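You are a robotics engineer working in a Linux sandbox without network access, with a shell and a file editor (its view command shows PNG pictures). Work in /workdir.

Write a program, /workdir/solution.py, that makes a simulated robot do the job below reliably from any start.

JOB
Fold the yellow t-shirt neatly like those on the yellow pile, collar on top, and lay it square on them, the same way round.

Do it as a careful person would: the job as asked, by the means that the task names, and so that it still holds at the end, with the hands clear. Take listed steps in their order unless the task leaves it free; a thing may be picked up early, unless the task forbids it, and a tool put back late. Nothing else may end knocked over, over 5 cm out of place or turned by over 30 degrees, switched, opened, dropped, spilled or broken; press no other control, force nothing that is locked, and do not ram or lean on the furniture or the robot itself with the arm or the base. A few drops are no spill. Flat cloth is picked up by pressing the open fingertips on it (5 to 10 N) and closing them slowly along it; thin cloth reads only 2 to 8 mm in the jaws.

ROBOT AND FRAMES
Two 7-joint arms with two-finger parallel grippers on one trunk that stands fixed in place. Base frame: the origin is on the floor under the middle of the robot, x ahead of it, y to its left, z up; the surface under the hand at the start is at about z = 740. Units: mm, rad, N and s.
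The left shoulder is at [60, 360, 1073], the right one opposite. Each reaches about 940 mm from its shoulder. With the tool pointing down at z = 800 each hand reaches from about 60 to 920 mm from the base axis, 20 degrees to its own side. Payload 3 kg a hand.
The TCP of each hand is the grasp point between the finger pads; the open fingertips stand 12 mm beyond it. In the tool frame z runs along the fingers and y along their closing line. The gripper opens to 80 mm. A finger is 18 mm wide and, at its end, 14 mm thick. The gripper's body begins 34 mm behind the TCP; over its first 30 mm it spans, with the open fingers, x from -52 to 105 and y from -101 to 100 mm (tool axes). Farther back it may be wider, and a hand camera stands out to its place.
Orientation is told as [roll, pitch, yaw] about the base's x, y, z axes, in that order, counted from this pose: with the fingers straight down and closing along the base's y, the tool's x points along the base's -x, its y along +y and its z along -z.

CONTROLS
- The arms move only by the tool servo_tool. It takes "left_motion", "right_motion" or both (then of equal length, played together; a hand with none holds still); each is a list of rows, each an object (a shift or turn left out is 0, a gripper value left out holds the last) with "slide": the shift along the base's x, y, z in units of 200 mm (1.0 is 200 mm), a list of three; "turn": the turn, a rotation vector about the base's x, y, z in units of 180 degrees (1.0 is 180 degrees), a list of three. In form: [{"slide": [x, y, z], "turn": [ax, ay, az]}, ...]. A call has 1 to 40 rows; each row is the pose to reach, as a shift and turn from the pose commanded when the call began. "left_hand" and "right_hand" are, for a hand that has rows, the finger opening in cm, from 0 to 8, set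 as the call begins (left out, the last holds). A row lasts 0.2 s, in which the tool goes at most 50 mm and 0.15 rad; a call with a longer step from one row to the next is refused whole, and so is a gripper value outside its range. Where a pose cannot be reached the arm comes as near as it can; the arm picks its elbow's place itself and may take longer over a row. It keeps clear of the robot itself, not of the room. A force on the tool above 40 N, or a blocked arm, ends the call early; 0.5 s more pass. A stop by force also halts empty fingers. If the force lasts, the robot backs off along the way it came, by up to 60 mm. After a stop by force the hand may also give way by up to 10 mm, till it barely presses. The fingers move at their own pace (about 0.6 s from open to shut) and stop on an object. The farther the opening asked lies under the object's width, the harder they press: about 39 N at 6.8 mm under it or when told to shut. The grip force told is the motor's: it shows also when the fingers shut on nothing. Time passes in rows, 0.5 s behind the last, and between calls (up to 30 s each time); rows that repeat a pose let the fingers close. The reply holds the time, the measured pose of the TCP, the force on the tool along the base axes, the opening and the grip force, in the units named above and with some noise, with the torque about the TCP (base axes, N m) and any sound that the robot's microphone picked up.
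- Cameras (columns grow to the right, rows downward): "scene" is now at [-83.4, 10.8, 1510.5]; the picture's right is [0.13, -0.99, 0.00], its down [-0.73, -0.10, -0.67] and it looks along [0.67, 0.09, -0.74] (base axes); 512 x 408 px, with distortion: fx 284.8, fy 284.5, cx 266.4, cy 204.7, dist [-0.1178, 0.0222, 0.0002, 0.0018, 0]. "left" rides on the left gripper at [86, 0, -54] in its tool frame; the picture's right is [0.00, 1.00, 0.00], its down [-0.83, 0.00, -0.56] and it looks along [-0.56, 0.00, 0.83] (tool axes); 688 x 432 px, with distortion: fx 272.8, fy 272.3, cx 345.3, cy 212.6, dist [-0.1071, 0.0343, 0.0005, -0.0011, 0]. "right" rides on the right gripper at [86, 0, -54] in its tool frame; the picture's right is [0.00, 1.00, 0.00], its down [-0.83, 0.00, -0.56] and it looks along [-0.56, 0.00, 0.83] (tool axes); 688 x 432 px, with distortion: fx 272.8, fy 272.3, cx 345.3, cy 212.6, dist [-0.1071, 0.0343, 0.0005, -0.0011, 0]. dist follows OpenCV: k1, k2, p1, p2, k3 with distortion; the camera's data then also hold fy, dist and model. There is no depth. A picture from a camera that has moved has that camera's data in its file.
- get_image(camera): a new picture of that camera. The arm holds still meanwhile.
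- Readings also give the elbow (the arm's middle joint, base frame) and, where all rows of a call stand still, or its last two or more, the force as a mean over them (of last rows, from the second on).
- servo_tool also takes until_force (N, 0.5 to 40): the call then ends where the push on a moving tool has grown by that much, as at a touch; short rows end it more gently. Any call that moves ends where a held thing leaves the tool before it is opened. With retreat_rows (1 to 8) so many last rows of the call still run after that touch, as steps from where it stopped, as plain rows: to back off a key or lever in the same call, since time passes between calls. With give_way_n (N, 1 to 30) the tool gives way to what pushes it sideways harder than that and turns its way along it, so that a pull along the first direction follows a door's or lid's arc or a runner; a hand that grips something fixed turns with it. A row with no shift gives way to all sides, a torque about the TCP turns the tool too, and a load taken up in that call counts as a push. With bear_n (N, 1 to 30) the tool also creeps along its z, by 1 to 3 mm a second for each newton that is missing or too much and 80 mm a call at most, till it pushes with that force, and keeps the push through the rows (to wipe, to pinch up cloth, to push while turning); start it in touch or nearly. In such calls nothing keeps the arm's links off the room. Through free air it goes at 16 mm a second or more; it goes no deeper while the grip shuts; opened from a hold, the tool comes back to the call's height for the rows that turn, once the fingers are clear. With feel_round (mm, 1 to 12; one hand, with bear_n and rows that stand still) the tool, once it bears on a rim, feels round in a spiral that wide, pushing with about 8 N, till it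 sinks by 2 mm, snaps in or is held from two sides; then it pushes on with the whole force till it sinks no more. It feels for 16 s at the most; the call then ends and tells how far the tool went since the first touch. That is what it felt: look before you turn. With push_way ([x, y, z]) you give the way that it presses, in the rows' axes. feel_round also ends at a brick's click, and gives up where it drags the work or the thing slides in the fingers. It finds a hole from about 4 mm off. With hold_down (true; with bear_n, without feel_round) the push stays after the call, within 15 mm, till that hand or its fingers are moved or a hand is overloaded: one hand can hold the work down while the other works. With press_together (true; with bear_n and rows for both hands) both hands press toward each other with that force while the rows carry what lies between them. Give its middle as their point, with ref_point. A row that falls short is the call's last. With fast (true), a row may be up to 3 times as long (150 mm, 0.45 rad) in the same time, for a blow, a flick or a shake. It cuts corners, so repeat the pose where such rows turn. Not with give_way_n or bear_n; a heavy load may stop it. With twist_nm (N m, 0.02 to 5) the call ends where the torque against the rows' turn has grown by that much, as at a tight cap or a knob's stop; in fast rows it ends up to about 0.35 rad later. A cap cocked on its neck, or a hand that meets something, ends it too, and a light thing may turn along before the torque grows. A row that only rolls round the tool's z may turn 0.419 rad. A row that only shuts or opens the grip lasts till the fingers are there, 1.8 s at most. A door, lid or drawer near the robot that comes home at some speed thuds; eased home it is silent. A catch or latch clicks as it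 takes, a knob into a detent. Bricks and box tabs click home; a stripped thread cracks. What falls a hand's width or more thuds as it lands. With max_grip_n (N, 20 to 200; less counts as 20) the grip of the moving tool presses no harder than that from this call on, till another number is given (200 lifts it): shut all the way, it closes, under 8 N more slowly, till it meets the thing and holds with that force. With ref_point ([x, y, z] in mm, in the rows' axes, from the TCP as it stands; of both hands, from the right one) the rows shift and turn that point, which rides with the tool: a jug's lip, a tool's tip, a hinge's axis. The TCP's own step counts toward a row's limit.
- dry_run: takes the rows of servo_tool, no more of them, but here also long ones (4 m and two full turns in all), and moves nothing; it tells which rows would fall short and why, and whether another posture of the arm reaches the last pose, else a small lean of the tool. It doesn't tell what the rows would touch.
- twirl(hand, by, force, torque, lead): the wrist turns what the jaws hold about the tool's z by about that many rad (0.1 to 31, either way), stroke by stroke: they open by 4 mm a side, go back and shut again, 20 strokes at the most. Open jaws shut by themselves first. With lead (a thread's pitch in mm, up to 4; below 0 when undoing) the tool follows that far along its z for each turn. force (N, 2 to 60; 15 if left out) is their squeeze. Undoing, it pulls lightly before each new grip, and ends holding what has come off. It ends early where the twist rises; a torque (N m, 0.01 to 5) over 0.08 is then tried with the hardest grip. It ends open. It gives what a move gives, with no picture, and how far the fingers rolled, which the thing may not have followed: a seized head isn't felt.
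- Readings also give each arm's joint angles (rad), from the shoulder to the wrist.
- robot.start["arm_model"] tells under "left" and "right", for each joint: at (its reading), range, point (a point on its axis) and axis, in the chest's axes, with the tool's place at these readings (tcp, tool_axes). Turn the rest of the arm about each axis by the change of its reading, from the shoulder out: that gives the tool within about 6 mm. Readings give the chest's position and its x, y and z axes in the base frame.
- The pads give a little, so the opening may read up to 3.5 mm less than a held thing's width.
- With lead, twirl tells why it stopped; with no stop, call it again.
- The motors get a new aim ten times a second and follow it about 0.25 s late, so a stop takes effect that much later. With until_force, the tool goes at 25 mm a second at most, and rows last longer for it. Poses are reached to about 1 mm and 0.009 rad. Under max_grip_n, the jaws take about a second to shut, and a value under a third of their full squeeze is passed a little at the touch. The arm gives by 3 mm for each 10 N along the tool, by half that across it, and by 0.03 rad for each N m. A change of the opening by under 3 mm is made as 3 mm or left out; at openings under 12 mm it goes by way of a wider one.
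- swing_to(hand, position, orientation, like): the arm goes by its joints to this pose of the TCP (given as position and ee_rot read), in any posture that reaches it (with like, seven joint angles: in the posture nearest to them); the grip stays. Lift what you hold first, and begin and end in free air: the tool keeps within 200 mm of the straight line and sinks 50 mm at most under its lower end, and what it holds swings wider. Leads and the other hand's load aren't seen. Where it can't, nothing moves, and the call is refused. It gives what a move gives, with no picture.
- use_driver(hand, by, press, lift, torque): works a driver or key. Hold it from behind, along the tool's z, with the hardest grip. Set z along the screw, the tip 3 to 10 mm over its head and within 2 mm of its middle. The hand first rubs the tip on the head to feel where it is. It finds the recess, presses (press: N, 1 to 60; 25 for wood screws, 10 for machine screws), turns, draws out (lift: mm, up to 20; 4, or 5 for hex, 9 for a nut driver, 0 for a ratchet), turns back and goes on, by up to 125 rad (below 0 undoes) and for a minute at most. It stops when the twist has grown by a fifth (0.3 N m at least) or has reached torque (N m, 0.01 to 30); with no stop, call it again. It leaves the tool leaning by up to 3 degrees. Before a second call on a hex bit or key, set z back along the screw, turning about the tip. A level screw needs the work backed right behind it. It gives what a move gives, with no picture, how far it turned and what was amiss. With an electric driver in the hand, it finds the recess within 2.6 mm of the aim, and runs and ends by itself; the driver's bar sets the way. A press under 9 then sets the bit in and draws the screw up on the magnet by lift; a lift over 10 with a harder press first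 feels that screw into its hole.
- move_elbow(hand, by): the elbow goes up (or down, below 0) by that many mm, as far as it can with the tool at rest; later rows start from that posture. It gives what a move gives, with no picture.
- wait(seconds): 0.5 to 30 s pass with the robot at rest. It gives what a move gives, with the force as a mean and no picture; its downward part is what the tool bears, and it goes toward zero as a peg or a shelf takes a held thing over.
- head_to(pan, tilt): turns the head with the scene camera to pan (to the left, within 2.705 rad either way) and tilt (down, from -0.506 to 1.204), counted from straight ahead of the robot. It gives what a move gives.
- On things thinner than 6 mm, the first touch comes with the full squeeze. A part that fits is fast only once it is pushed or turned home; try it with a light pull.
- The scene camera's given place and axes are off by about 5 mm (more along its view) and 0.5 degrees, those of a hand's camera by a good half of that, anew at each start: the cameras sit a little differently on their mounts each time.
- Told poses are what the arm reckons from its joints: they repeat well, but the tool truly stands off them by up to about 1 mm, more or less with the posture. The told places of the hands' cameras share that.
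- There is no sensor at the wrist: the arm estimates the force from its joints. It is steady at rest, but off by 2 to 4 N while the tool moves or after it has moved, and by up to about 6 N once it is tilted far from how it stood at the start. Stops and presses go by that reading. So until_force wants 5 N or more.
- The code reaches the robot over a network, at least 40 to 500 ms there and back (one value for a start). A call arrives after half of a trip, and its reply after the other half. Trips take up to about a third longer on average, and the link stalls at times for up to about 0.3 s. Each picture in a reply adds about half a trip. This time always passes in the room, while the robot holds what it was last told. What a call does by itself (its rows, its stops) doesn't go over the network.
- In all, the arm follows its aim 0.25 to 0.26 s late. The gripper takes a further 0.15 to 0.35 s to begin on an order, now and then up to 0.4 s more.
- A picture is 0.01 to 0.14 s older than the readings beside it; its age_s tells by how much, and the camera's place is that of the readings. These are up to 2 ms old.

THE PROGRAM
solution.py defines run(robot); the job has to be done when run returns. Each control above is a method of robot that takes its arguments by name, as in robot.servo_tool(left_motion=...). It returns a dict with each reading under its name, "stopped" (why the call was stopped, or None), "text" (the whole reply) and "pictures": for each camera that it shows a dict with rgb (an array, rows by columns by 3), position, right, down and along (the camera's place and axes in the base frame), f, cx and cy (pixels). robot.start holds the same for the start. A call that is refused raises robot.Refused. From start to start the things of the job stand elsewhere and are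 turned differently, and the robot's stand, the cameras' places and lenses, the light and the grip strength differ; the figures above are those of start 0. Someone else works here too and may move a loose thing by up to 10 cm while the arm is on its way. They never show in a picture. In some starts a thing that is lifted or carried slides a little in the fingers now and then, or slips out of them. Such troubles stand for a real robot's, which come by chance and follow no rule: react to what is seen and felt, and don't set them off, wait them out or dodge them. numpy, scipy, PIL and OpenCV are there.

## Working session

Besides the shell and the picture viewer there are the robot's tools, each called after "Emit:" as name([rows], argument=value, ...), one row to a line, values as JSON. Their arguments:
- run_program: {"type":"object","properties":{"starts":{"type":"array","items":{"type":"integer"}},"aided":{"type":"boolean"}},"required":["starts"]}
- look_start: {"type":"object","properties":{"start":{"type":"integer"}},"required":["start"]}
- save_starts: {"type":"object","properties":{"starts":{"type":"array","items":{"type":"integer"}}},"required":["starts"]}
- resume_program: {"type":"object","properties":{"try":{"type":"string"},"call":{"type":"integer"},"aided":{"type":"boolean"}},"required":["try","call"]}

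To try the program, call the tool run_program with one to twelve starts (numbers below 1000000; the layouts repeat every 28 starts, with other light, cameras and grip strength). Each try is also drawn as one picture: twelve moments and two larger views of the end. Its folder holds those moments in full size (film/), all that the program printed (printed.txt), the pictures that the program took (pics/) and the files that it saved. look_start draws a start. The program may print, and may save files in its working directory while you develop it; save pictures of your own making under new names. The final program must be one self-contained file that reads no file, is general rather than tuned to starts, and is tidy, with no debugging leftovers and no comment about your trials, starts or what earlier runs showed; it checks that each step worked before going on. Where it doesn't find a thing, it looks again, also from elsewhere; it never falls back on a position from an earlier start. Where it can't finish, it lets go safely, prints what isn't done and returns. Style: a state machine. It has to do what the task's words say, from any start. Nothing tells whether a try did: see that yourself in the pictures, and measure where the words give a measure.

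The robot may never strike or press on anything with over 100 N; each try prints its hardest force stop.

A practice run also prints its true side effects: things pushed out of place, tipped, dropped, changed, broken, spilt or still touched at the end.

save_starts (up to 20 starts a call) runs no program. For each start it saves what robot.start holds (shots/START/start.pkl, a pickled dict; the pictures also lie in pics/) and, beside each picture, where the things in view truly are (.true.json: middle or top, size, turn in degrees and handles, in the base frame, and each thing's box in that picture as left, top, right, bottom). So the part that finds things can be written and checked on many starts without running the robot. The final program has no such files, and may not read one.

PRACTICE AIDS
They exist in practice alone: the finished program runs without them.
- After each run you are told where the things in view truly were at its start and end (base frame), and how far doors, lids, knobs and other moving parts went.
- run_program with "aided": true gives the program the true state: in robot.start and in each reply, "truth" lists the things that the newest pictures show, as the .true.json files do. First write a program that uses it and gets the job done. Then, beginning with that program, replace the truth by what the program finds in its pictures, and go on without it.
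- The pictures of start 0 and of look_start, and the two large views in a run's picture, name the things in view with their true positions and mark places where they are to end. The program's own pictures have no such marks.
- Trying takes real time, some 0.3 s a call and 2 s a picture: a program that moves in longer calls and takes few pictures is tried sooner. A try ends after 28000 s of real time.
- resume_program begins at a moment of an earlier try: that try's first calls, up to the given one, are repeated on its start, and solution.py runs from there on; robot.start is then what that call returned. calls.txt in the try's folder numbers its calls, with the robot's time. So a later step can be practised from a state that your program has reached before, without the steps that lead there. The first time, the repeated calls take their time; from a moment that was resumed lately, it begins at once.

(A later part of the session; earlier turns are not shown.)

View /workdir/v/a.png

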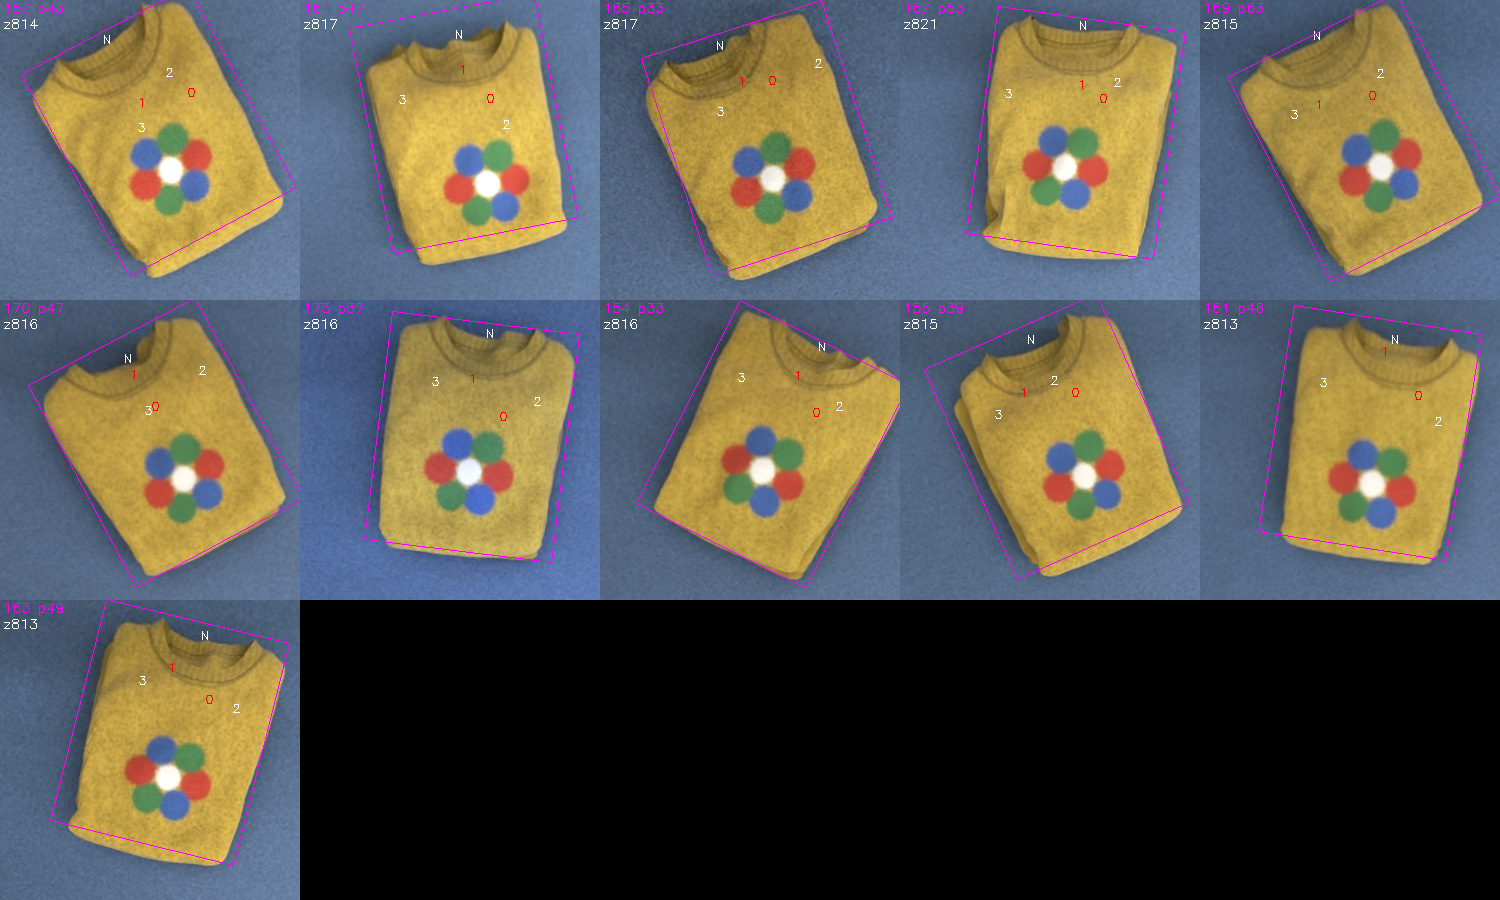

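```bash
cd /workdir && ls && wc -l shirt.py && sed -n 1,420p shirt.py
```

```text
__pycache__
brief.py
build.py
chk.py
dev.py
dview.py
elb.py
elb2.py
final.py
fit2.py
fit3.py
fit_dev.py
folds.py
hybrid.py
kin.py
lay.py
lib0.py
lowp.py
miss.py
mock.py
pad.py
part1.py
part2.py
perr.py
pics
pilev.py
pilev2.py
res.py
runs
seq.py
sh.py
shirt.py
shirt_011.py
shirt_014.py
shirt_015.py
shirt_017.py
shots
show.sh
sidecal.py
solution.py
start0
sv.py
sw.py
t1.py
t2.py
t3.py
v
vis.py
1405 shirt.py
"""Fold the yellow t-shirt from the basket and lay it on the yellow pile.

A state machine: each state of Job does one step, or checks one, and returns the next state.

    survey > pick_up > shake_out (make_room) > find_corner > inspect
    inspect > take_shoulders | take_hem | pick_corner, till the shirt lies flat on its face
    fold_side > check_side (twice) > fold_in_half > check_packet > stack > check_pile > return_basket

A failed check leads to start_over or take_off, any other setback to recover and search.
Lengths are in mm and angles in degrees, in the base frame.
"""
from collections import namedtuple

import cv2
import numpy as np
from scipy import ndimage
from scipy.optimize import least_squares
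from scipy.spatial.transform import Rotation

HANDS = ("left", "right")
OTHER = {"left": "right", "right": "left"}
SIDE = {"left": 1, "right": -1}
DOWN = np.diag([-1.0, 1.0, -1.0])
WRIST = 154
BODY = np.array([[x, y, -34] for x in (-45, 35) for y in (-100, -50, 0, 50, 100)]
                + [[105, y, -34] for y in (-25, 25)]) @ DOWN
PAD = np.array([[9, y, z] for y in (41, 43, 45) for z in (-4, 0, 4, 8)]) @ DOWN
PARK_POINT = {"left": (470, 345, 1200), "right": (580, -450, 1130)}
PARK_JOINTS = {"left": (0, -0.47, 0, 2.22, 0, 1.4, -0.35), "right": (-0.1, -0.1, -0.05, 2.03, 0, 1.2, -0.52)}

TABLE = 740.0
RIM = TABLE + 60
PILE_TOP = TABLE + 41

# Half of the flat shirt: u across it, v from the hem to the collar.
HALF = np.array([[0, 0], [155, 0], [152, 245], [192, 228], [240, 318], [138, 378], [52, 410], [0, 400]], float)
OUTLINE = np.vstack([HALF, HALF[::-1] * [-1, 1]])
HEM, CUFF, PRINT = HALF[1], HALF[4], np.array([0.0, 245.0])
LENGTH = HALF[:, 1].max()
SHOULDER = 150

# The side folds taper, so that the flaps overlap and the hem's end hides under the collar's end.
FOLD_LEVELS = np.array([10.0, 335.0])
FOLD_EDGES = np.array([65.0, 91.0])

TIME_LIMIT = 2000
TIME_TO_REDO = 450
MOST_SETBACKS = 12

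CELL = 2.0
ORIGIN = np.array([100.0, -1000.0])
GRID = ORIGIN + CELL * np.stack(np.meshgrid(np.arange(520), np.arange(800), indexing="ij"), -1)

def note(*words): pass  # dev
def forced(name): return False  # dev
STOP = None  # dev

class Setback(Exception):
    """A step did not work."""


# ---------------------------------------------------------------- geometry

def unit(v):
    v = np.asarray(v, float)
    return v / np.linalg.norm(v)


def perp(v):
    return np.array([-v[1], v[0]])


def heading(v):
    return np.degrees(np.arctan2(v[1], v[0]))


def toward(degrees):
    return np.array([np.cos(np.radians(degrees)), np.sin(np.radians(degrees))])


def wrap(degrees, period=360):
    return (degrees + period / 2) % period - period / 2


def at(xy, z):
    return np.array([xy[0], xy[1], z], float)


def attitude(yaw, pitch=0.0):
    return Rotation.from_euler("xyz", [0, pitch, yaw], degrees=True)


def tilt(way, degrees):
    """The turn that makes the fingers point toward this heading by so many degrees."""
    return Rotation.from_rotvec(np.multiply.outer(np.radians(degrees), at(-perp(toward(way)), 0)))


def shoulder(hand):
    return np.array([60.0, 360.0 * SIDE[hand], 1073.0])


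def azimuth(hand, point):
    return heading(np.asarray(point[:2]) - shoulder(hand)[:2])


def wrist(hand, point, turn):
    """Where the wrist stands for this pose of the tool, seen from the shoulder."""
    along = turn.apply(DOWN[:, 2])
    arm = np.asarray(point) - 207 * along - shoulder(hand)
    return arm - 88 * unit(arm - along * (arm @ along))


def extension(hand, point, turn):
    return np.linalg.norm(wrist(hand, point, turn))


def easy_yaw(hand, point):
    """The yaw in the middle of the wrist's range."""
    return azimuth(hand, point) - 45 * SIDE[hand]


def usable(hand, point, yaw):
    """The same direction, counted from the middle of the wrist's range."""
    return easy_yaw(hand, point) + wrap(yaw - easy_yaw(hand, point))


def reaching(hand, point, yaw, least=0):
    """Pose with about this yaw, leaning away from the shoulder as far as the reach asks for."""
    yaw = easy_yaw(hand, point) + np.clip(yaw - easy_yaw(hand, point), -WRIST, WRIST)
    turns = tilt(azimuth(hand, point), np.arange(0, 72, 2)) * attitude(yaw)
    clear = point[2] + (turns.as_matrix()[:, 2] @ BODY.T).min(1) > TABLE + 9
    clear[0] = True
    costs = [10 * max(extension(hand, point, turns[i]) - 695, 0) + abs(2 * i - least) for i in np.flatnonzero(clear)]
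    return np.asarray(point, float), turns[np.flatnonzero(clear)[np.argmin(costs)]]


def leaning(hand, point, yaw, way, most):
    """Pose with the fingers pointing toward `way` by up to `most` degrees, as far as reach and table allow."""
    point, upright = reaching(hand, point, yaw)
    for degrees in np.arange(most, 0, -3):
        turn = tilt(way, degrees) * upright
        if 360 < extension(hand, point, turn) < 700 and point[2] + turn.apply(BODY)[:, 2].min() > TABLE + 14:
            return point, turn
    return point, upright


# ---------------------------------------------------------------- pictures

def project(picture, points):
    rel = np.asarray(points, float) - picture["position"]
    depth = rel @ np.asarray(picture["along"])
    x = rel @ np.asarray(picture["right"]) / np.maximum(depth, 1e-3)
    y = rel @ np.asarray(picture["down"]) / np.maximum(depth, 1e-3)
    k1, k2, p1, p2, k3 = picture["dist"]
    r2 = x * x + y * y
    gain = 1 + r2 * (k1 + r2 * (k2 + r2 * k3))
    u = picture["f"] * (x * gain + 2 * p1 * x * y + p2 * (r2 + 2 * x * x)) + picture["cx"]
    v = picture["fy"] * (y * gain + p1 * (r2 + 2 * y * y) + 2 * p2 * x * y) + picture["cy"]
    hidden = (depth < 1) | (r2 > 4)
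    return np.where(hidden, -1e3, u).astype(np.float32), np.where(hidden, -1e3, v).astype(np.float32)


def white_balance(rgb):
    image = cv2.GaussianBlur(rgb, (0, 0), 1).astype(np.float32)
    light = image.max(2)
    grey = (image.min(2) > 0.8 * light) & (light > np.percentile(light, 60)) & (light < 245)
    if grey.sum() < 200:
        return np.ones(3, np.float32)
    return 1 / np.median(image[grey] / image[grey][:, 1:2], 0)


def colours(image):
    """Masks of the shirts' yellow, the red and green of their print, and the table's blue."""
    hue, sat, light = cv2.split(cv2.cvtColor(image, cv2.COLOR_RGB2HSV))
    lit = light > 0.05
    yellow = (hue > 35) & (hue < 64) & (sat > 0.45) & lit
    red = (np.abs(wrap(hue)) < 12) & (sat > 0.5) & lit
    green = (hue >= 64) & (hue < 160) & (sat > 0.35) & lit
    blue = (hue > 185) & (hue < 255) & (sat > 0.12)
    return yellow, red, green, blue


def disc(radius):
    size = 2 * int(round(radius / CELL)) + 1
    return cv2.getStructuringElement(cv2.MORPH_ELLIPSE, (size, size))


def morph(mask, operation, radius):
    return cv2.morphologyEx(mask.astype(np.uint8), operation, disc(radius)) > 0


def area(mask):
    return mask.sum() * CELL ** 2


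def blobs(mask, least):
    labels, count = ndimage.label(mask)
    sizes = np.bincount(labels.ravel())[1:] * CELL ** 2
    return [labels == i + 1 for i in np.argsort(-sizes) if sizes[i] >= least]


def nearest(masks, point, name):
    if not masks:
        raise Setback("the %s was not found" % name)
    return min(masks, key=lambda mask: np.linalg.norm(GRID[mask].mean(0) - point))


def filled(polygon):
    cells = np.round((np.asarray(polygon) - ORIGIN) / CELL * 8).astype(np.int32)[:, ::-1]
    return cv2.fillPoly(np.zeros(GRID.shape[:2], np.uint8), [cells], 1, shift=3) > 0


def convex(mask):
    return filled(cv2.convexHull(GRID[mask].astype(np.float32))[:, 0])


def distance_map(mask):
    """Signed distance to the mask's border, below zero inside."""
    def depth(m):
        return cv2.distanceTransform(m.astype(np.uint8), cv2.DIST_L2, 5)
    return CELL * np.where(mask, 0.5 - depth(mask), depth(~mask) - 0.5)


def value_at(field, points):
    cells = (np.asarray(points)[..., :2] - ORIGIN) / CELL
    return ndimage.map_coordinates(field, np.moveaxis(cells, -1, 0), order=1, mode="nearest")


class Shot:
    """One picture with its colours set right."""

    def __init__(self, picture, gain, on_hand):
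        self.picture = picture
        self.image = cv2.GaussianBlur(picture["rgb"].astype(np.float32), (0, 0), 0.8) * gain / 255
        self.clear_rows = picture["cy"] + 0.36 * picture["fy"] if on_hand else self.image.shape[0]

    def shows_cloth(self, points, except_for=None):
        """Which of these points lie on cloth in the picture; the hull of `except_for` does not count."""
        yellow, red, green, _ = colours(self.image)
        cloth = (yellow | red | green).astype(np.uint8)
        if except_for is not None:
            pixels = np.column_stack(project(self.picture, except_for)).astype(np.int32)
            cv2.fillConvexPoly(cloth, cv2.convexHull(pixels), 0)
        return ndimage.map_coordinates(cloth, project(self.picture, points)[::-1], order=0) > 0

    def plan(self, z):
        return Plan(self, z)


class Plan:
    """A picture redrawn from above, for things at one height."""

    def __init__(self, shot, z):
        u, v = project(shot.picture, np.dstack([GRID, np.full(GRID.shape[:2], z)]))
        self.seen = (u > 1) & (v > 1) & (u < shot.image.shape[1] - 2) & (v < shot.clear_rows - 2)
        self.image = cv2.remap(shot.image, u, v, cv2.INTER_LINEAR)
        yellow, red, green, blue = (m & self.seen for m in colours(self.image))
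        near_yellow = morph(morph(yellow, cv2.MORPH_OPEN, 3), cv2.MORPH_DILATE, 30)
        self.red = morph(red & near_yellow, cv2.MORPH_OPEN, 4)
        cloth = morph(yellow | self.red | (green & near_yellow), cv2.MORPH_CLOSE, 2)
        self.cloth = morph(ndimage.binary_fill_holes(cloth), cv2.MORPH_OPEN, 3)
        self.print = morph(morph(self.cloth & ~yellow, cv2.MORPH_OPEN, 4), cv2.MORPH_CLOSE, 6)
        self.table = morph(blue & ~self.cloth, cv2.MORPH_OPEN, 4)

    def creases(self):
        """Mask of the narrow dark lines."""
        light = cv2.GaussianBlur(np.log(self.image[..., 0] + 1e-3), (0, 0), 1.2)
        return cv2.morphologyEx(light, cv2.MORPH_BLACKHAT, disc(12)) > 0.16


class Print:
    """The print on a folded shirt's chest: its middle, its two spreads and the direction of its red parts."""

    def __init__(self, plan, within):
        found = [mask for mask in blobs(plan.print & within, 300) if area(mask & plan.red) > 100]
        if not found:
            raise Setback("no print shows on the pile")
        self.mask = found[0]
        self.middle = GRID[self.mask].mean(0)
        self.spreads = np.sqrt(np.linalg.eigvalsh(np.cov(GRID[self.mask].T)))
        self.angle = heading(np.linalg.eigh(np.cov(GRID[self.mask & plan.red].T))[1][:, 1])


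class Frame:
    """Axes on the table: u across a garment, v from its hem or fold toward its collar."""

    def __init__(self, origin, angle):
        self.origin, self.angle = np.asarray(origin, float), angle
        self.v = toward(angle)
        self.u = -perp(self.v)

    def world(self, local):
        return self.origin + np.asarray(local, float) @ np.array([self.u, self.v])

    def local(self, world):
        return (np.asarray(world)[..., :2] - self.origin) @ np.array([self.u, self.v]).T


class Block(Frame):
    """The rectangle of a folded garment; its origin is the middle of the end away from the collar."""

    def __init__(self, mask, angle):
        points = GRID[mask]
        super().__init__(points.mean(0), angle)
        for _ in range(4):
            u, v = self.local(points).T
            levels = np.linspace(*np.percentile(v, [15, 85]), 15)
            sides = np.array([[u[row].min(), u[row].max()] for row in np.abs(v - levels[:, None]) < 3])
            slope, middle = np.polyfit(levels, sides.mean(1), 1)
            super().__init__(self.world([middle, 0]), self.angle - np.degrees(np.arctan(slope)))
        u, v = self.local(points).T
        self.width = np.median(sides[:, 1] - sides[:, 0]) + CELL
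        levels = np.linspace(-0.42, 0.42, 15) * self.width
        ends = np.array([[v[row].min(), v[row].max()] for row in np.abs(u - levels[:, None]) < 3 if row.any()])
        first, last = np.median(ends[:, 0]), np.percentile(ends[:, 1], 80)
        self.length = last - first + CELL
        self.origin = self.world([0, first - CELL / 2])
        self.middle = self.world([0, self.length / 2])
        self.sticks_out = self.overhang(mask)
        self.fill = area(mask) / (self.width * self.length)
        self.mask = mask

    def overhang(self, mask):
        """How far a mask reaches beyond this rectangle."""
        u, v = self.local(GRID[mask]).T
        return np.sort(np.maximum(np.abs(u) - self.width / 2, np.abs(v - self.length / 2) - self.length / 2))[-10]

    def box(self, margin):
        """Corners of the pile that stands on this rectangle."""
        return np.array([at(self.world([side * (self.width / 2 + margin), v]), z)
                         for side in (-1, 1) for v in (-margin, self.length + margin) for z in (TABLE, PILE_TOP)])
    def __repr__(self): return "Block(%.0f,%.0f a%.1f %.0fx%.0f out%.0f fill%.2f)" % (*self.middle, self.angle, self.width, self.length, self.sticks_out, self.fill)  # dev


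def border(polygon, spacing=10):
    parts = [np.linspace(a, b, int(np.linalg.norm(b - a) / spacing) + 1, endpoint=False)
             for a, b in zip(polygon[:-1], polygon[1:])]
    return np.vstack(parts)


def search_outline(mask, red, expected, unknown):
    """Score and frame of the shirt's outline where it suits the mask best; the shoulder line counts most."""
    cell, size, middle = 4 * CELL, 44, 220
    steps = cell * np.arange(-size, size + 1)
    u, v = np.meshgrid(steps, steps + middle, indexing="ij")
    outline = OUTLINE.astype(np.float32)
    depth = np.reshape([cv2.pointPolygonTest(outline, p, True) for p in zip(u.ravel(), v.ravel())], u.shape)
    top, sleeve = v > CUFF[1], (depth > 0) & (np.abs(u) > HEM[0])
    edge = depth / 18 * np.exp(-0.5 * (depth / 18) ** 2) * np.where(top, 3, 1)
    face = np.clip(depth / 20, -1, 1) * np.where(top, 1, 0.4) * np.where(sleeve, 0.5, 1)
    pattern = (edge + face).astype(np.float32)
    cover = np.maximum(mask, 0.5 * (unknown & morph(mask, cv2.MORPH_DILATE, 30)))
    coarse = np.pad(cv2.resize(cover.astype(np.float32), None, fx=0.25, fy=0.25, interpolation=cv2.INTER_AREA), size)
    centres = GRID[::4, ::4] + 1.5 * CELL
    found = []
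    for angle in range(-180, 180, 5):
        turned = cv2.warpAffine(pattern, cv2.getRotationMatrix2D((size, size), angle - 90, 1), pattern.shape)
        score = cv2.matchTemplate(coarse, turned, cv2.TM_CCORR)
        if area(red) > 300:
            off = centres + (PRINT[1] - middle) * toward(angle) - GRID[red].mean(0)
            score += 200 * (np.exp(-(off ** 2).sum(-1) / 2500) - 1)
        score += 120 * any(abs(wrap(angle - likely)) < 35 for likely in expected)
        best = np.unravel_index(score.argmax(), score.shape)
        found.append((score[best], Frame(centres[best] - middle * toward(angle), angle)))
    return max(found, key=lambda fit: fit[0])


class Spread(Frame):
    """The shirt's outline fitted closely to a mask."""

    def __init__(self, mask, guess):
        field = distance_map(mask)
        rim = border(OUTLINE)
        weight = np.where(np.abs(rim[:, 0]) > HEM[0] + 2, 0.3, 1.0)

        def misfit(shift):
            return weight * value_at(field, Frame(guess.origin + shift[:2], guess.angle + shift[2]).world(rim))

        shift = least_squares(lambda s: misfit(s - 100), [100, 100, 100], loss="cauchy", f_scale=6,
                              diff_step=5e-3, max_nfev=30).x - 100
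        super().__init__(guess.origin + shift[:2], guess.angle + shift[2])
        model = filled(self.world(OUTLINE))
        counts = (np.abs(self.local(GRID)[..., 0]) < HEM[0]) | mask
        self.overlap = (model & mask & counts).sum() / ((model | mask) & counts).sum()
        self.top_gap = value_at(field, self.world(rim[rim[:, 1] > 370])).max()
        self.see(mask)

    def see(self, mask):
        self.mask = mask
        self.points = self.local(GRID[mask])
        self.inner = self.local(GRID[distance_map(mask) < -11])

    def centre_on_collar(self):
        """Lay the v axis from the middle of the hem through the middle of the collar."""
        u, v = self.points.T
        tips = [self.corner([0.35 * side, 1], self.points[(side * u > 15) & (side * u < 85)]) for side in (-1, 1)]
        collar = self.world(np.mean(tips, 0))
        hem = self.world([(self.edge(1, 70) - self.edge(-1, 70)) / 2, 0])
        super().__init__(hem, heading(collar - hem))
        self.see(self.mask)

    def is_flat(self, strict):
        """Whether the shirt fills its outline; strictly, with no corner tucked under and no wave across it."""
        if not strict:
            return self.overlap > 0.9 and self.top_gap < 24
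        tucked = max(self.hem(side)[1] for side in (-1, 1)) > 27
        return self.overlap > 0.935 and self.top_gap < 17 and not tucked and area(self.mask) > 126000

    def edge(self, side, level):
        """How far the cloth reaches to one side at this level."""
        u, v = self.points.T
        return np.max(side * u[np.abs(v - level) < 4], initial=0)

    def width(self, level):
        return self.edge(-1, level) + self.edge(1, level)

    def corner(self, direction, points=None):
        points = self.inner if points is None else points
        reach = points @ unit(direction)
        return points[reach > reach.max() - 2].mean(0)
```

```bash
cd /workdir && sed -n 420,900p shirt.py
```

```text
        return points[reach > reach.max() - 2].mean(0)

    def hem(self, side):
        return self.corner([side, -1])

    def shoulder(self, side):
        return self.corner([0.6 * side, 0.8], self.inner[np.abs(self.inner[:, 0]) < SHOULDER])
    def __repr__(self): return "Spread(%.0f,%.0f a%.1f ov%.2f top%.0f hem %s %s cuff %s %s area %.0f)" % (*self.origin, self.angle, self.overlap, self.top_gap, self.hem(-1).round(), self.hem(1).round(), self.corner([-.85, .5]).round(), self.corner([.85, .5]).round(), area(self.mask) / 1000)  # dev


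def squareness(mask):
    """For each cell, how unlike a long-sided square corner the mask is around it."""
    shares = [cv2.filter2D(mask.astype(np.float32), -1, disc(r) / disc(r).sum(), borderType=cv2.BORDER_CONSTANT)
              for r in (45, 130)]
    return np.abs(shares[0] - 0.45) + 2 * np.abs(shares[1] - 0.31)


# ---------------------------------------------------------------- the arms

def split_yaw(hand, point, turn):
    """The turn about the vertical in degrees, and the lean that remains."""
    z, w = turn.as_quat()[2:]
    yaw = usable(hand, point, np.degrees(2 * np.arctan2(z, w)))
    return yaw, (turn * attitude(yaw).inv()).as_rotvec()


def sideways(hand, pitch=-75):
    return attitude(-75 * SIDE[hand], pitch)


def palm(point, turn):
    return point - 80 * turn.apply(DOWN[:, 2])


def crowding(points):
    """The hand nearer to the robot, and how far it lies on its own side of the other arm."""
    near = min(HANDS, key=lambda h: points[h][0])
    far = OTHER[near]
    base = shoulder(far)[:2]
    return near, SIDE[near] * (points[near] - base) @ perp(unit(points[far] - base))


class Arms:
    """Moves in the base frame, and what the hands hold."""

    def __init__(self, robot):
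        self.robot, self.now = robot, robot.start
        self.holding = set()
        self.grips = 0
        self.play = {"left": 0.45, "right": 1.2}

    def position(self, hand):
        return np.array(self.now[hand + "_position"], float)

    def turn(self, hand):
        return Rotation.from_euler("xyz", self.now[hand + "_ee_rot"])

    def yaw(self, hand):
        return split_yaw(hand, self.position(hand), self.turn(hand))[0]

    def has_cloth(self, hand):
        return 0.8 < self.now[hand + "_finger_gap"] < 30

    def call(self, tool, **arguments):
        reply = getattr(self.robot, tool)(**arguments)
        if "left_position" in reply:
            self.now = reply
        return reply

    def swing(self, hand, point, turn, like):
        """Go to a pose by the joints, in the posture nearest to `like`; tell whether that was possible."""
        try:
            self.call("swing_to", hand=hand, position=[float(x) for x in point],
                      orientation=turn.as_euler("xyz").tolist(), like=[float(angle) for angle in like])
        except self.robot.Refused:
            note("swing refused")  # dev
            return False
        return True

    def mind_elbow(self, hand):
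        """Keep the elbow high and in line with its shoulder, away from the trunk and the wall."""
        joints = np.array(self.now[hand + "_joint angles"])
        free = self.position(hand)[2] > TABLE + 115 and len(self.holding) < 2
        if free and joints[1] < 0.7 and abs(joints[0] - joints[2]) > self.play[hand]:
            joints[[0, 2]] = joints[[0, 2]].mean()
            if self.swing(hand, self.position(hand), self.turn(hand), joints):
                return
        arm = unit(wrist(hand, self.position(hand), self.turn(hand)))
        elbow = np.array(self.now[hand + "_elbow"]) - shoulder(hand)
        elbow -= arm * (elbow @ arm)
        up = unit([0, 0, 1] - arm * arm[2])
        if unit(elbow) @ up < np.cos(np.radians(30)):
            self.call("move_elbow", hand=hand, by=float(0.8 * (np.linalg.norm(elbow) * up[2] - elbow[2])))

    def rows_along(self, ways, step):
        """For each hand its poses row by row, from where it stands through the poses of its way."""
        def numbers(hand, point, turn):
            yaw, lean = split_yaw(hand, point, turn)
            return np.r_[point, lean, np.radians(yaw)]

        def pose(state):
            return state[:3], Rotation.from_rotvec(state[3:6]) * attitude(np.degrees(state[6]))

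        states = {h: [numbers(h, self.position(h), self.turn(h))] for h in ways}
        for poses in zip(*ways.values()):
            goals = {h: numbers(h, point, pose(states[h][-1])[1] if turn is None else turn)
                     for h, (point, turn) in zip(ways, poses)}
            changes = np.array([goals[h] - states[h][-1] for h in ways])
            count = max(np.linalg.norm(changes[:, :3], axis=1).max() / step,
                        np.linalg.norm(changes[:, 3:], axis=1).max() / 0.135)
            for h in ways:
                states[h] += list(np.linspace(states[h][-1], goals[h], int(count) + 2)[1:])
        return {h: [pose(state) for state in states[h]] for h in ways}

    def check_room(self, rows):
        left, right = (np.array([palm(*pose) for pose in rows.get(h, [(self.position(h), self.turn(h))])])
                       for h in HANDS)
        gaps = np.linalg.norm(left - right, axis=1)
        note("close hands %.0f" % gaps.min()) if gaps.min() < 200 else None  # dev
        if gaps.min() < min(165, gaps[0] - 10):
            raise Setback("the hands would come too near each other")

    def move(self, ways, step=48.0, grip=None, pause=0, rest=0, **options):
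        """Take each hand along its list of poses; `pause` and `rest` are still rows before and after.

        Tells whether a touch that was asked for ended the move.
        """
        for hand in ways:
            if ways[hand]:
                self.mind_elbow(hand)
        rows = self.rows_along(ways, step)
        self.check_room(rows)
        rows = {h: poses[:1] * pause + poses[1:] + poses[-1:] * rest for h, poses in rows.items()}
        for h, opening in (grip or {}).items():
            options[h + "_hand"] = opening / 10
            if opening > 0:
                self.holding.discard(h)
        for first in range(0, max(map(len, rows.values())), 40):
            part = {h: rows[h][first:first + 40] for h in ways}
            for h in ways:
                point, back = self.position(h), self.turn(h).inv()
                options[h + "_motion"] = [
                    {"slide": ((p - point) / 200).tolist(), "turn": ((q * back).as_rotvec() / np.pi).tolist()}
                    for p, q in part[h]]
            stopped = self.call("servo_tool", **options)["stopped"]
            lost = {h for h in self.holding if not self.has_cloth(h)}
            if lost:
                self.holding -= lost
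                raise Setback("the cloth slipped out of the %s hand" % " and ".join(sorted(lost)))
            if stopped and "until_force" in options:
                return True
            if stopped:
                raise Setback("a move was stopped: %s" % stopped)
            if "bear_n" not in options and any(np.linalg.norm(self.position(h) - part[h][-1][0]) > 40 for h in ways):
                raise Setback("a hand fell short of its goal")
        return False

    def stay(self, hands, rows=1, **options):
        self.move({h: [] for h in hands}, rest=rows, **options)

    def park(self, hand):
        """Swing an empty hand out of the way by its joints, which leaves the elbow over the shoulder."""
        point, turn = PARK_POINT[hand], attitude(-20 * SIDE[hand])
        if np.linalg.norm(self.position(hand) - point) > 10 and not self.swing(hand, point, turn, PARK_JOINTS[hand]):
            self.move({hand: [(point, turn)]})

    def close(self, hands, **options):
        """Shut these hands; tell whether each has cloth."""
        self.stay(hands, grip={h: 0 for h in hands}, **options)
        self.holding |= {h for h in hands if self.has_cloth(h)}
        self.grips += 1
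        return self.holding >= set(hands)


# ---------------------------------------------------------------- the job

Pinch = namedtuple("Pinch", "cost point yaw pitch end_yaw")
Hold = namedtuple("Hold", "cost ends_face_up pinches end line")
CRUMPLED = "it is crumpled"


class Job:
    def __init__(self, robot):
        self.arms = Arms(robot)
        self.gain = {name: white_balance(picture["rgb"]) for name, picture in robot.start["pictures"].items()}
        self.basket_home = self.again = None
        self.lifted = self.room_made = self.stacked = self.basket_away = False
        self.hem_hands, self.regrasps, self.holds, self.expected, self.flaws = set(), [], [], [], []
        self.misses = self.setbacks = 0

    def out_of_time(self, needed=0):
        return self.arms.now["time"] + needed > TIME_LIMIT or self.setbacks >= MOST_SETBACKS

    def must_redo(self, flaws):
        """Whether a step with these flaws is to be done anew; that takes time."""
        if flaws:
            print("Not neat: %s." % ", ".join(flaws))
        note("FLAWS", flaws)  # dev
        return bool(flaws) and not self.out_of_time(TIME_TO_REDO)

    # ---- seeing

    def shot(self, camera):
        """Take a picture; a hand's own also shows whether cloth has caught on one of its open fingers."""
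        arms = self.arms
        shot = Shot(arms.call("get_image", camera=camera)["pictures"][camera], self.gain[camera], camera in HANDS)
        if camera in HANDS and arms.now[camera + "_finger_gap"] > 77:
            for side in (-1, 1):
                if shot.shows_cloth(arms.position(camera) + arms.turn(camera).apply(PAD * [1, side, 1])).mean() > 0.7:
                    raise Setback("the cloth has caught on a finger of the %s hand" % camera)
        return shot

    def viewpoint(self, hand, target, height, yaw=0):
        point = at(np.asarray(target) + toward(yaw) * (95 - 0.34 * height), TABLE + height - 68)
        turn = attitude(yaw, 10)
        while extension(hand, point, turn) > 700:
            point[:2] -= 5 * toward(azimuth(hand, point))
        return point, turn

    def look(self, hand, target, height=470, yaw=0):
        """Picture of a place on the table; an idle other hand goes out of the way."""
        if OTHER[hand] not in self.arms.holding:
            self.arms.park(OTHER[hand])
        self.arms.move({hand: [self.viewpoint(hand, target, height, yaw)]}, grip={hand: 80}, rest=1)
        return self.shot(hand)

    def shirt_in(self, plan):
        found = blobs(plan.cloth & self.top & (self.to_pile > 16), 6000)
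        if not found:
            raise Setback("the shirt is not where it was put")
        return found[0]

    def measure_pile(self, shot, around):
        low, high = shot.plan(TABLE + 6), shot.plan(PILE_TOP - 2)
        mask = nearest(blobs(low.cloth & high.cloth, 20000), around, "pile")
        self.pile_print = Print(high, mask)
        self.pile = Block(mask, heading(GRID[mask].mean(0) - self.pile_print.middle))
        self.to_pile = distance_map(mask)
        note("pile", self.pile)  # dev

    def find_pile(self):
        """Measure the pile anew, from right above it."""
        for _ in range(3):
            around = self.pile.middle
            self.measure_pile(self.look("right", around, 400 + 30 * (self.setbacks % 3)), around)
            if np.linalg.norm(self.pile.middle - around) < 15:
                break

    def measure_basket(self, shot, around):
        plan = shot.plan(RIM)
        table = np.any(blobs(plan.table, 3000), 0) & self.top
        solid = morph(convex(table) & ~table & plan.seen, cv2.MORPH_OPEN, 25)
        mask = convex(nearest(blobs(solid, 20000), around, "basket"))
        middle, sides, angle = cv2.minAreaRect(GRID[mask].astype(np.float32))
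        note("basket", np.round(middle), np.round(sides), "%.1f" % angle)  # dev
        if self.basket_home is not None and abs(min(sides) - self.basket_width) > 25:
            raise Setback("the basket's rim is not clear to see")
        self.basket = Frame(middle, wrap(angle + 90 * (sides[1] > sides[0]), 180))
        self.basket_width = min(sides)
        self.to_basket = distance_map(mask)

    def find_basket(self, around):
        self.measure_basket(self.look("left", around - [0, 60], 420 + 30 * (self.setbacks % 3)), around)

    def lowest_point(self, holder):
        """Let the free hand face the hanging shirt's lower end, and find that from three points of view."""
        arms, hand, pile = self.arms, OTHER[holder], self.pile.box(25)
        top = arms.position(holder)
        sheet = np.array([[top[0], top[1] + dy, z] for dy in range(-120, 121, 5) for z in range(900, int(top[2]), 5)])
        sheet = sheet[self.shot("scene").shows_cloth(sheet, pile)]
        if len(sheet) < 100:
            raise Setback("nothing hangs from the hand")
        rough = at(top, np.sort(sheet[:, 2])[3])
        ahead = sideways(hand).apply(DOWN[:, 2])
        steps = np.arange(-150, 150, 5.0)
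        cloud = rough + np.stack(np.meshgrid(steps, steps, np.arange(-80, 100, 5.0)), -1).reshape(-1, 3)
        for aside in (130, 0):
            arms.move({hand: [(rough - 250 * ahead + [aside, 0, 0], sideways(hand))]}, grip={hand: 80}, rest=1)
            cloud = cloud[self.shot(hand).shows_cloth(cloud, pile)]
        cloud = cloud[self.shot("scene").shows_cloth(cloud, pile)]
        if len(cloud) < 50:
            raise Setback("the lower end of the shirt was not found")
        low = cloud[np.argsort(cloud[:, 2])[3]]
        end = cloud[(cloud[:, 2] < low[2] + 14) & (np.linalg.norm(cloud - low, axis=1) < 45)]
        return at(np.median(end, 0), low[2] + 16), ahead

    def flaws_on_pile(self):
        """What keeps the shirt on the pile from being neat, judged by the outline, the print and the creases."""
        pile, before = self.pile, self.pile_print
        shot = self.look("right", pile.middle, 360)
        outline = Block(nearest(blobs(shot.plan(PILE_TOP + 12).cloth, 20000), pile.middle, "pile"), pile.angle)
        plan = shot.plan(PILE_TOP + 26)
        if area(plan.print & outline.mask) < 0.6 * area(before.mask) or area(plan.red & outline.mask) < 400:
            return [CRUMPLED]
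        now = Print(plan, outline.mask)
        u, v = np.moveaxis(Frame(now.middle, pile.angle).local(GRID), -1, 0)
        chest = (np.abs(u) < 58) & (v > -45) & (v < 85) & ~morph(now.mask, cv2.MORPH_DILATE, 14)
        across, along = pile.local(now.middle) - pile.local(before.middle)
        size = (now.spreads / before.spreads).min()
        note("result", outline, "over %.0f across %.0f along %.0f size %.2f turn %.0f crease %.0f" % (pile.overhang(outline.mask), across, along, size, wrap(now.angle - before.angle, 180), area(plan.creases() & chest)))  # dev
        tests = {"it is creased": size < 0.92 or area(plan.creases() & chest) > 150,
                 "a part sticks out": outline.sticks_out > 14,
                 "it overhangs the pile": pile.overhang(outline.mask) > 21,
                 "its collar is off the middle": abs(across) > 16,
                 "it lies too far along the pile": not -4 < along < 34,
                 "it lies askew": abs(wrap(now.angle - before.angle, 180)) > 9}
        tests["forced"] = forced("pile")  # dev
        return [flaw for flaw, found in tests.items() if found]

    # ---- planning

    def low_pose(self, hand, point, yaw):
        """Cost and pitch of a pose with the fingertips on the table, within reach and clear of the basket."""
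        if abs(yaw - easy_yaw(hand, point)) > WRIST:
            return 1e3, 0
        point = at(point, TABLE + 12)
        options = []
        for pitch in range(-18, 31, 4):
            turn = attitude(yaw, pitch)
            corners = point + turn.apply(BODY)
            overlap = np.minimum(RIM + 5 - corners[:, 2], 8 - value_at(self.to_basket, corners)).max()
            strain = extension(hand, point, turn) - 705
            options.append((0.8 * abs(pitch) + 5 * max(overlap, 0) + 8 * max(strain, 0), pitch))
        return min(options)

    def plan_pinch(self, hand, point, closing, fuss=1.0, end=None, turned=0):
        """The best pinch at a point, closing along about this heading; it is to go to `end`, turned so far."""
        options = []
        for yaw in usable(hand, point, closing - 90 + np.arange(0, 360, 15)):
            cost, pitch = self.low_pose(hand, point, yaw)
            cost += fuss * abs(wrap(yaw + 90 - closing, 180))
            twist = 0
            if end is not None and cost < 1e3:
                extra, twist = min((0.8 * abs(t) + self.low_pose(hand, end, yaw + turned + t)[0], t)
                                   for t in (0, -15, 15, -30, 30, -60, 60))
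                cost += extra
            options.append(Pinch(cost, point, yaw, pitch, yaw + turned + twist))
        return min(options, key=lambda pinch: pinch.cost)

    def cramped(self, points):
        """How much too near these points lie to the pile or the basket for a pinch."""
        return np.maximum(np.maximum(50 - value_at(self.to_pile, points), 35 - value_at(self.to_basket, points)), 0)

    def plan_hold(self, spots, end, line, fuss, face_cost):
        """The better way to share two points of the shirt between the hands, which are to lay them along `line`."""
        shirt, options = self.shirt, []
        for order in (spots, spots[::-1]):
            points = dict(zip(HANDS, shirt.world(order)))
            between = points["left"] - points["right"]
            first = 90 + wrap(heading(between) - 90)
            if abs(first - 90) > 125:
                continue
            body = shirt.world([0, LENGTH / 2]) - points["right"]
            keeps_face = (perp(between) @ body > 0) == (line > 135)
            pinches = {h: self.plan_pinch(h, points[h], shirt.angle, fuss,
                                          end + SIDE[h] * toward(line) * np.linalg.norm(between) / 2, line - first)
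                       for h in HANDS}
            cost = sum(pinch.cost for pinch in pinches.values()) + max(0, 100 - crowding(points)[1])
            cost += 20 * self.cramped(shirt.world(order)).max()
            options.append(Hold(cost, self.face_up == keeps_face, pinches, end, line))
        note("holds", [(round(hold.cost), bool(hold.ends_face_up)) for hold in options], "line", line)  # dev
        return min(options, key=lambda hold: hold.cost + face_cost * hold.ends_face_up)

    def trail_end(self, half_span, length, margin):
        """Where the hands end when they trail the shirt to the left, between the pile and the end of their reach."""
        x = self.near + margin + 336 * np.sin(np.radians(self.slant))
        x = np.clip(x, 580, max(680, x - 34))
        far = np.array([x, 0]) - half_span * toward(180 - self.slant) - shoulder("right")[:2]
        farthest = np.sqrt(max(850 ** 2 - far[0] ** 2, 0)) - far[1]
        return np.array([x, max(min(farthest, 120), GRID[self.pile.mask][:, 1].max() + length + 25)])

    # ---- handling

    def pinch(self, pinches, opening, thickness=4, scoop=None, floor=TABLE):
        """Press the open fingertips on the cloth and close them; a hand that misses tries again, wider."""
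        arms, ways = self.arms, {}
        for hand, pinch in pinches.items():
            note("pinch", hand, np.round(pinch.point), "cost %.0f yaw %.0f pitch %d end %.0f" % (pinch.cost, *pinch[2:]))  # dev
            ways[hand] = [reaching(hand, at(pinch.point, floor + 170), pinch.yaw)]
        for extra in (0, 12, 24):
            for hand in ways:
                turn = attitude(pinches[hand].yaw, pinches[hand].pitch)
                turn = turn if scoop is None else tilt(scoop, 10) * turn
                heights = (max(90, 60 + thickness), 34 + thickness, 15 + thickness)
                ways[hand] += [(at(pinches[hand].point, floor + z), turn) for z in heights]
            arms.move(ways, grip={h: min(opening + extra, 80) for h in ways})
            for _ in range(4):
                arms.stay(ways, rows=4, bear_n=8)
                if all(arms.now[h + "_wrist_force"][2] > 4 for h in ways):
                    break
            if arms.close(ways, bear_n=8):
                return
            ways = {h: [(arms.position(h) + [0, 0, 50], None)] for h in ways if h not in arms.holding}
            note("missed", list(ways))  # dev
            arms.move(ways)
            ways = {h: [] for h in ways}
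        raise Setback("a pinch caught nothing")

    def lift(self, hand, pinch, opening, thickness, floor=TABLE):
        """Pinch the shirt with one hand and raise it for shaking out."""
        self.regrasps, self.hem_hands, self.holds = [], set(), []
        self.arms.park(OTHER[hand])
        self.pinch({hand: pinch}, opening, thickness, floor=floor)
        self.arms.move({hand: [reaching(hand, at(pinch.point, floor + 410), pinch.yaw, least=10)]})

    def let_go(self, hands, opening=36, away=(0, 0)):
        arms = self.arms
        ways = {h: [(arms.position(h) + at(away, up), None) for up in (35, 110)] for h in hands}
        arms.move(ways, grip={h: opening for h in hands}, pause=4)

    def across_yaw(self, frame):
        """The yaw at which the right hand's fingers open across a garment."""
        yaws = usable("right", frame.origin, frame.angle + np.array([0, 180]))
        return min(yaws, key=lambda yaw: abs(yaw - easy_yaw("right", frame.origin)))

    def pat(self, frame, spots, z):
        """Press the cloth flat at these spots with the right hand's fingertips."""
        yaw = self.across_yaw(frame)
        self.arms.move({"right": [reaching("right", at(frame.world(spots[0]), z + 100), yaw)]}, grip={"right": 24})
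        self.arms.move({"right": [reaching("right", at(frame.world(spot), z + up), yaw)
                                  for spot in spots for up in (50, 50, 0, 0, 0, 50)]}, step=30)

    def smooth(self, frame, levels, z):
        """Set the fingertips on the middle line and part them, to draw out a crease."""
        yaw = self.across_yaw(frame)
        for level in levels:
            above, on = (reaching("right", at(frame.world([0, level]), z + up), yaw) for up in (55, 0))
            self.arms.move({"right": [above, above, above, on]}, grip={"right": 30}, step=30)
            self.arms.move({"right": [above]}, grip={"right": 58}, pause=4)

    def pair(self):
        """Middle, heading and length of the line from the right hand to the left."""
        left, right = (self.arms.position(h) for h in HANDS)
        return (left + right) / 2, 90 + wrap(heading(left - right) - 90), np.linalg.norm((left - right)[:2])

    def carry(self, stages, **options):
        """Move both hands as a pair; a stage is middle, heading, length, both yaws and both least leans."""
        middle, line, span = self.pair()
        last = np.r_[middle, line, span, [self.arms.yaw(h) for h in HANDS], 0, 0]
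        ways = {h: [] for h in HANDS}
        for stage in map(np.hstack, stages):
            for state in np.linspace(last, stage, int(abs(stage[3] - last[3]) / 22) + 2)[1:]:
                for i, h in enumerate(HANDS):
                    point = state[:3] + at(SIDE[h] * state[4] / 2 * toward(state[3]), 0)
                    ways[h].append(reaching(h, point, state[5 + i], state[7 + i]))
            last = stage
        self.arms.move(ways, **options)

    def tighten(self, most):
        """Part the hands till the cloth between them is taut; gives the distance at which it hangs straight."""
        arms = self.arms
        _, line, span = self.pair()
        extra = at(toward(line), 0) * max(most - span, 10) / 2
        taut = arms.move({h: [(arms.position(h) + SIDE[h] * extra, None)] for h in HANDS}, step=5, until_force=6)
        note("span %.0f -> %.0f" % (span, self.pair()[2]))  # dev
        return self.pair()[2] - (18 if taut else 8)

    def lay_out(self, end, line, end_yaws, hang, most):
        """Lift the shirt by both hands, draw it taut and trail it onto the table till the hands are at `end`.

        It is trailed toward the robot, or to the left; then the left hand ducks under the right arm.
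        """
        middle, first, span = self.pair()
        yaws = np.array([self.arms.yaw(h) for h in HANDS])
        end_yaws = np.array([end_yaws[h] for h in HANDS])
        leftward = line > 135
        drag = toward(line - 90 if leftward else 180)
        held = min(line, 115)
        early = first + (held - first) / 4
        raised = (620 if leftward else 680, -40, TABLE + hang + 80)
        self.carry([(middle + [0, 0, 110], early, span - 6, yaws + early - first, (8, 8)),
                    (raised, held, span - 10, end_yaws + held - line, (20, 15))])
        span = self.tighten(most)
        self.shot("scene")  # dev

        def stage(before, height):
            duck = leftward * min(height / 300, 1)
            return (at(end - before * drag, TABLE + height), line, span, end_yaws - [self.duck_yaw * duck, 0],
                    (12 + (self.duck_lean - 12) * duck, 8))

        self.carry([stage(hang + 20, hang + 45)], rest=3)
```

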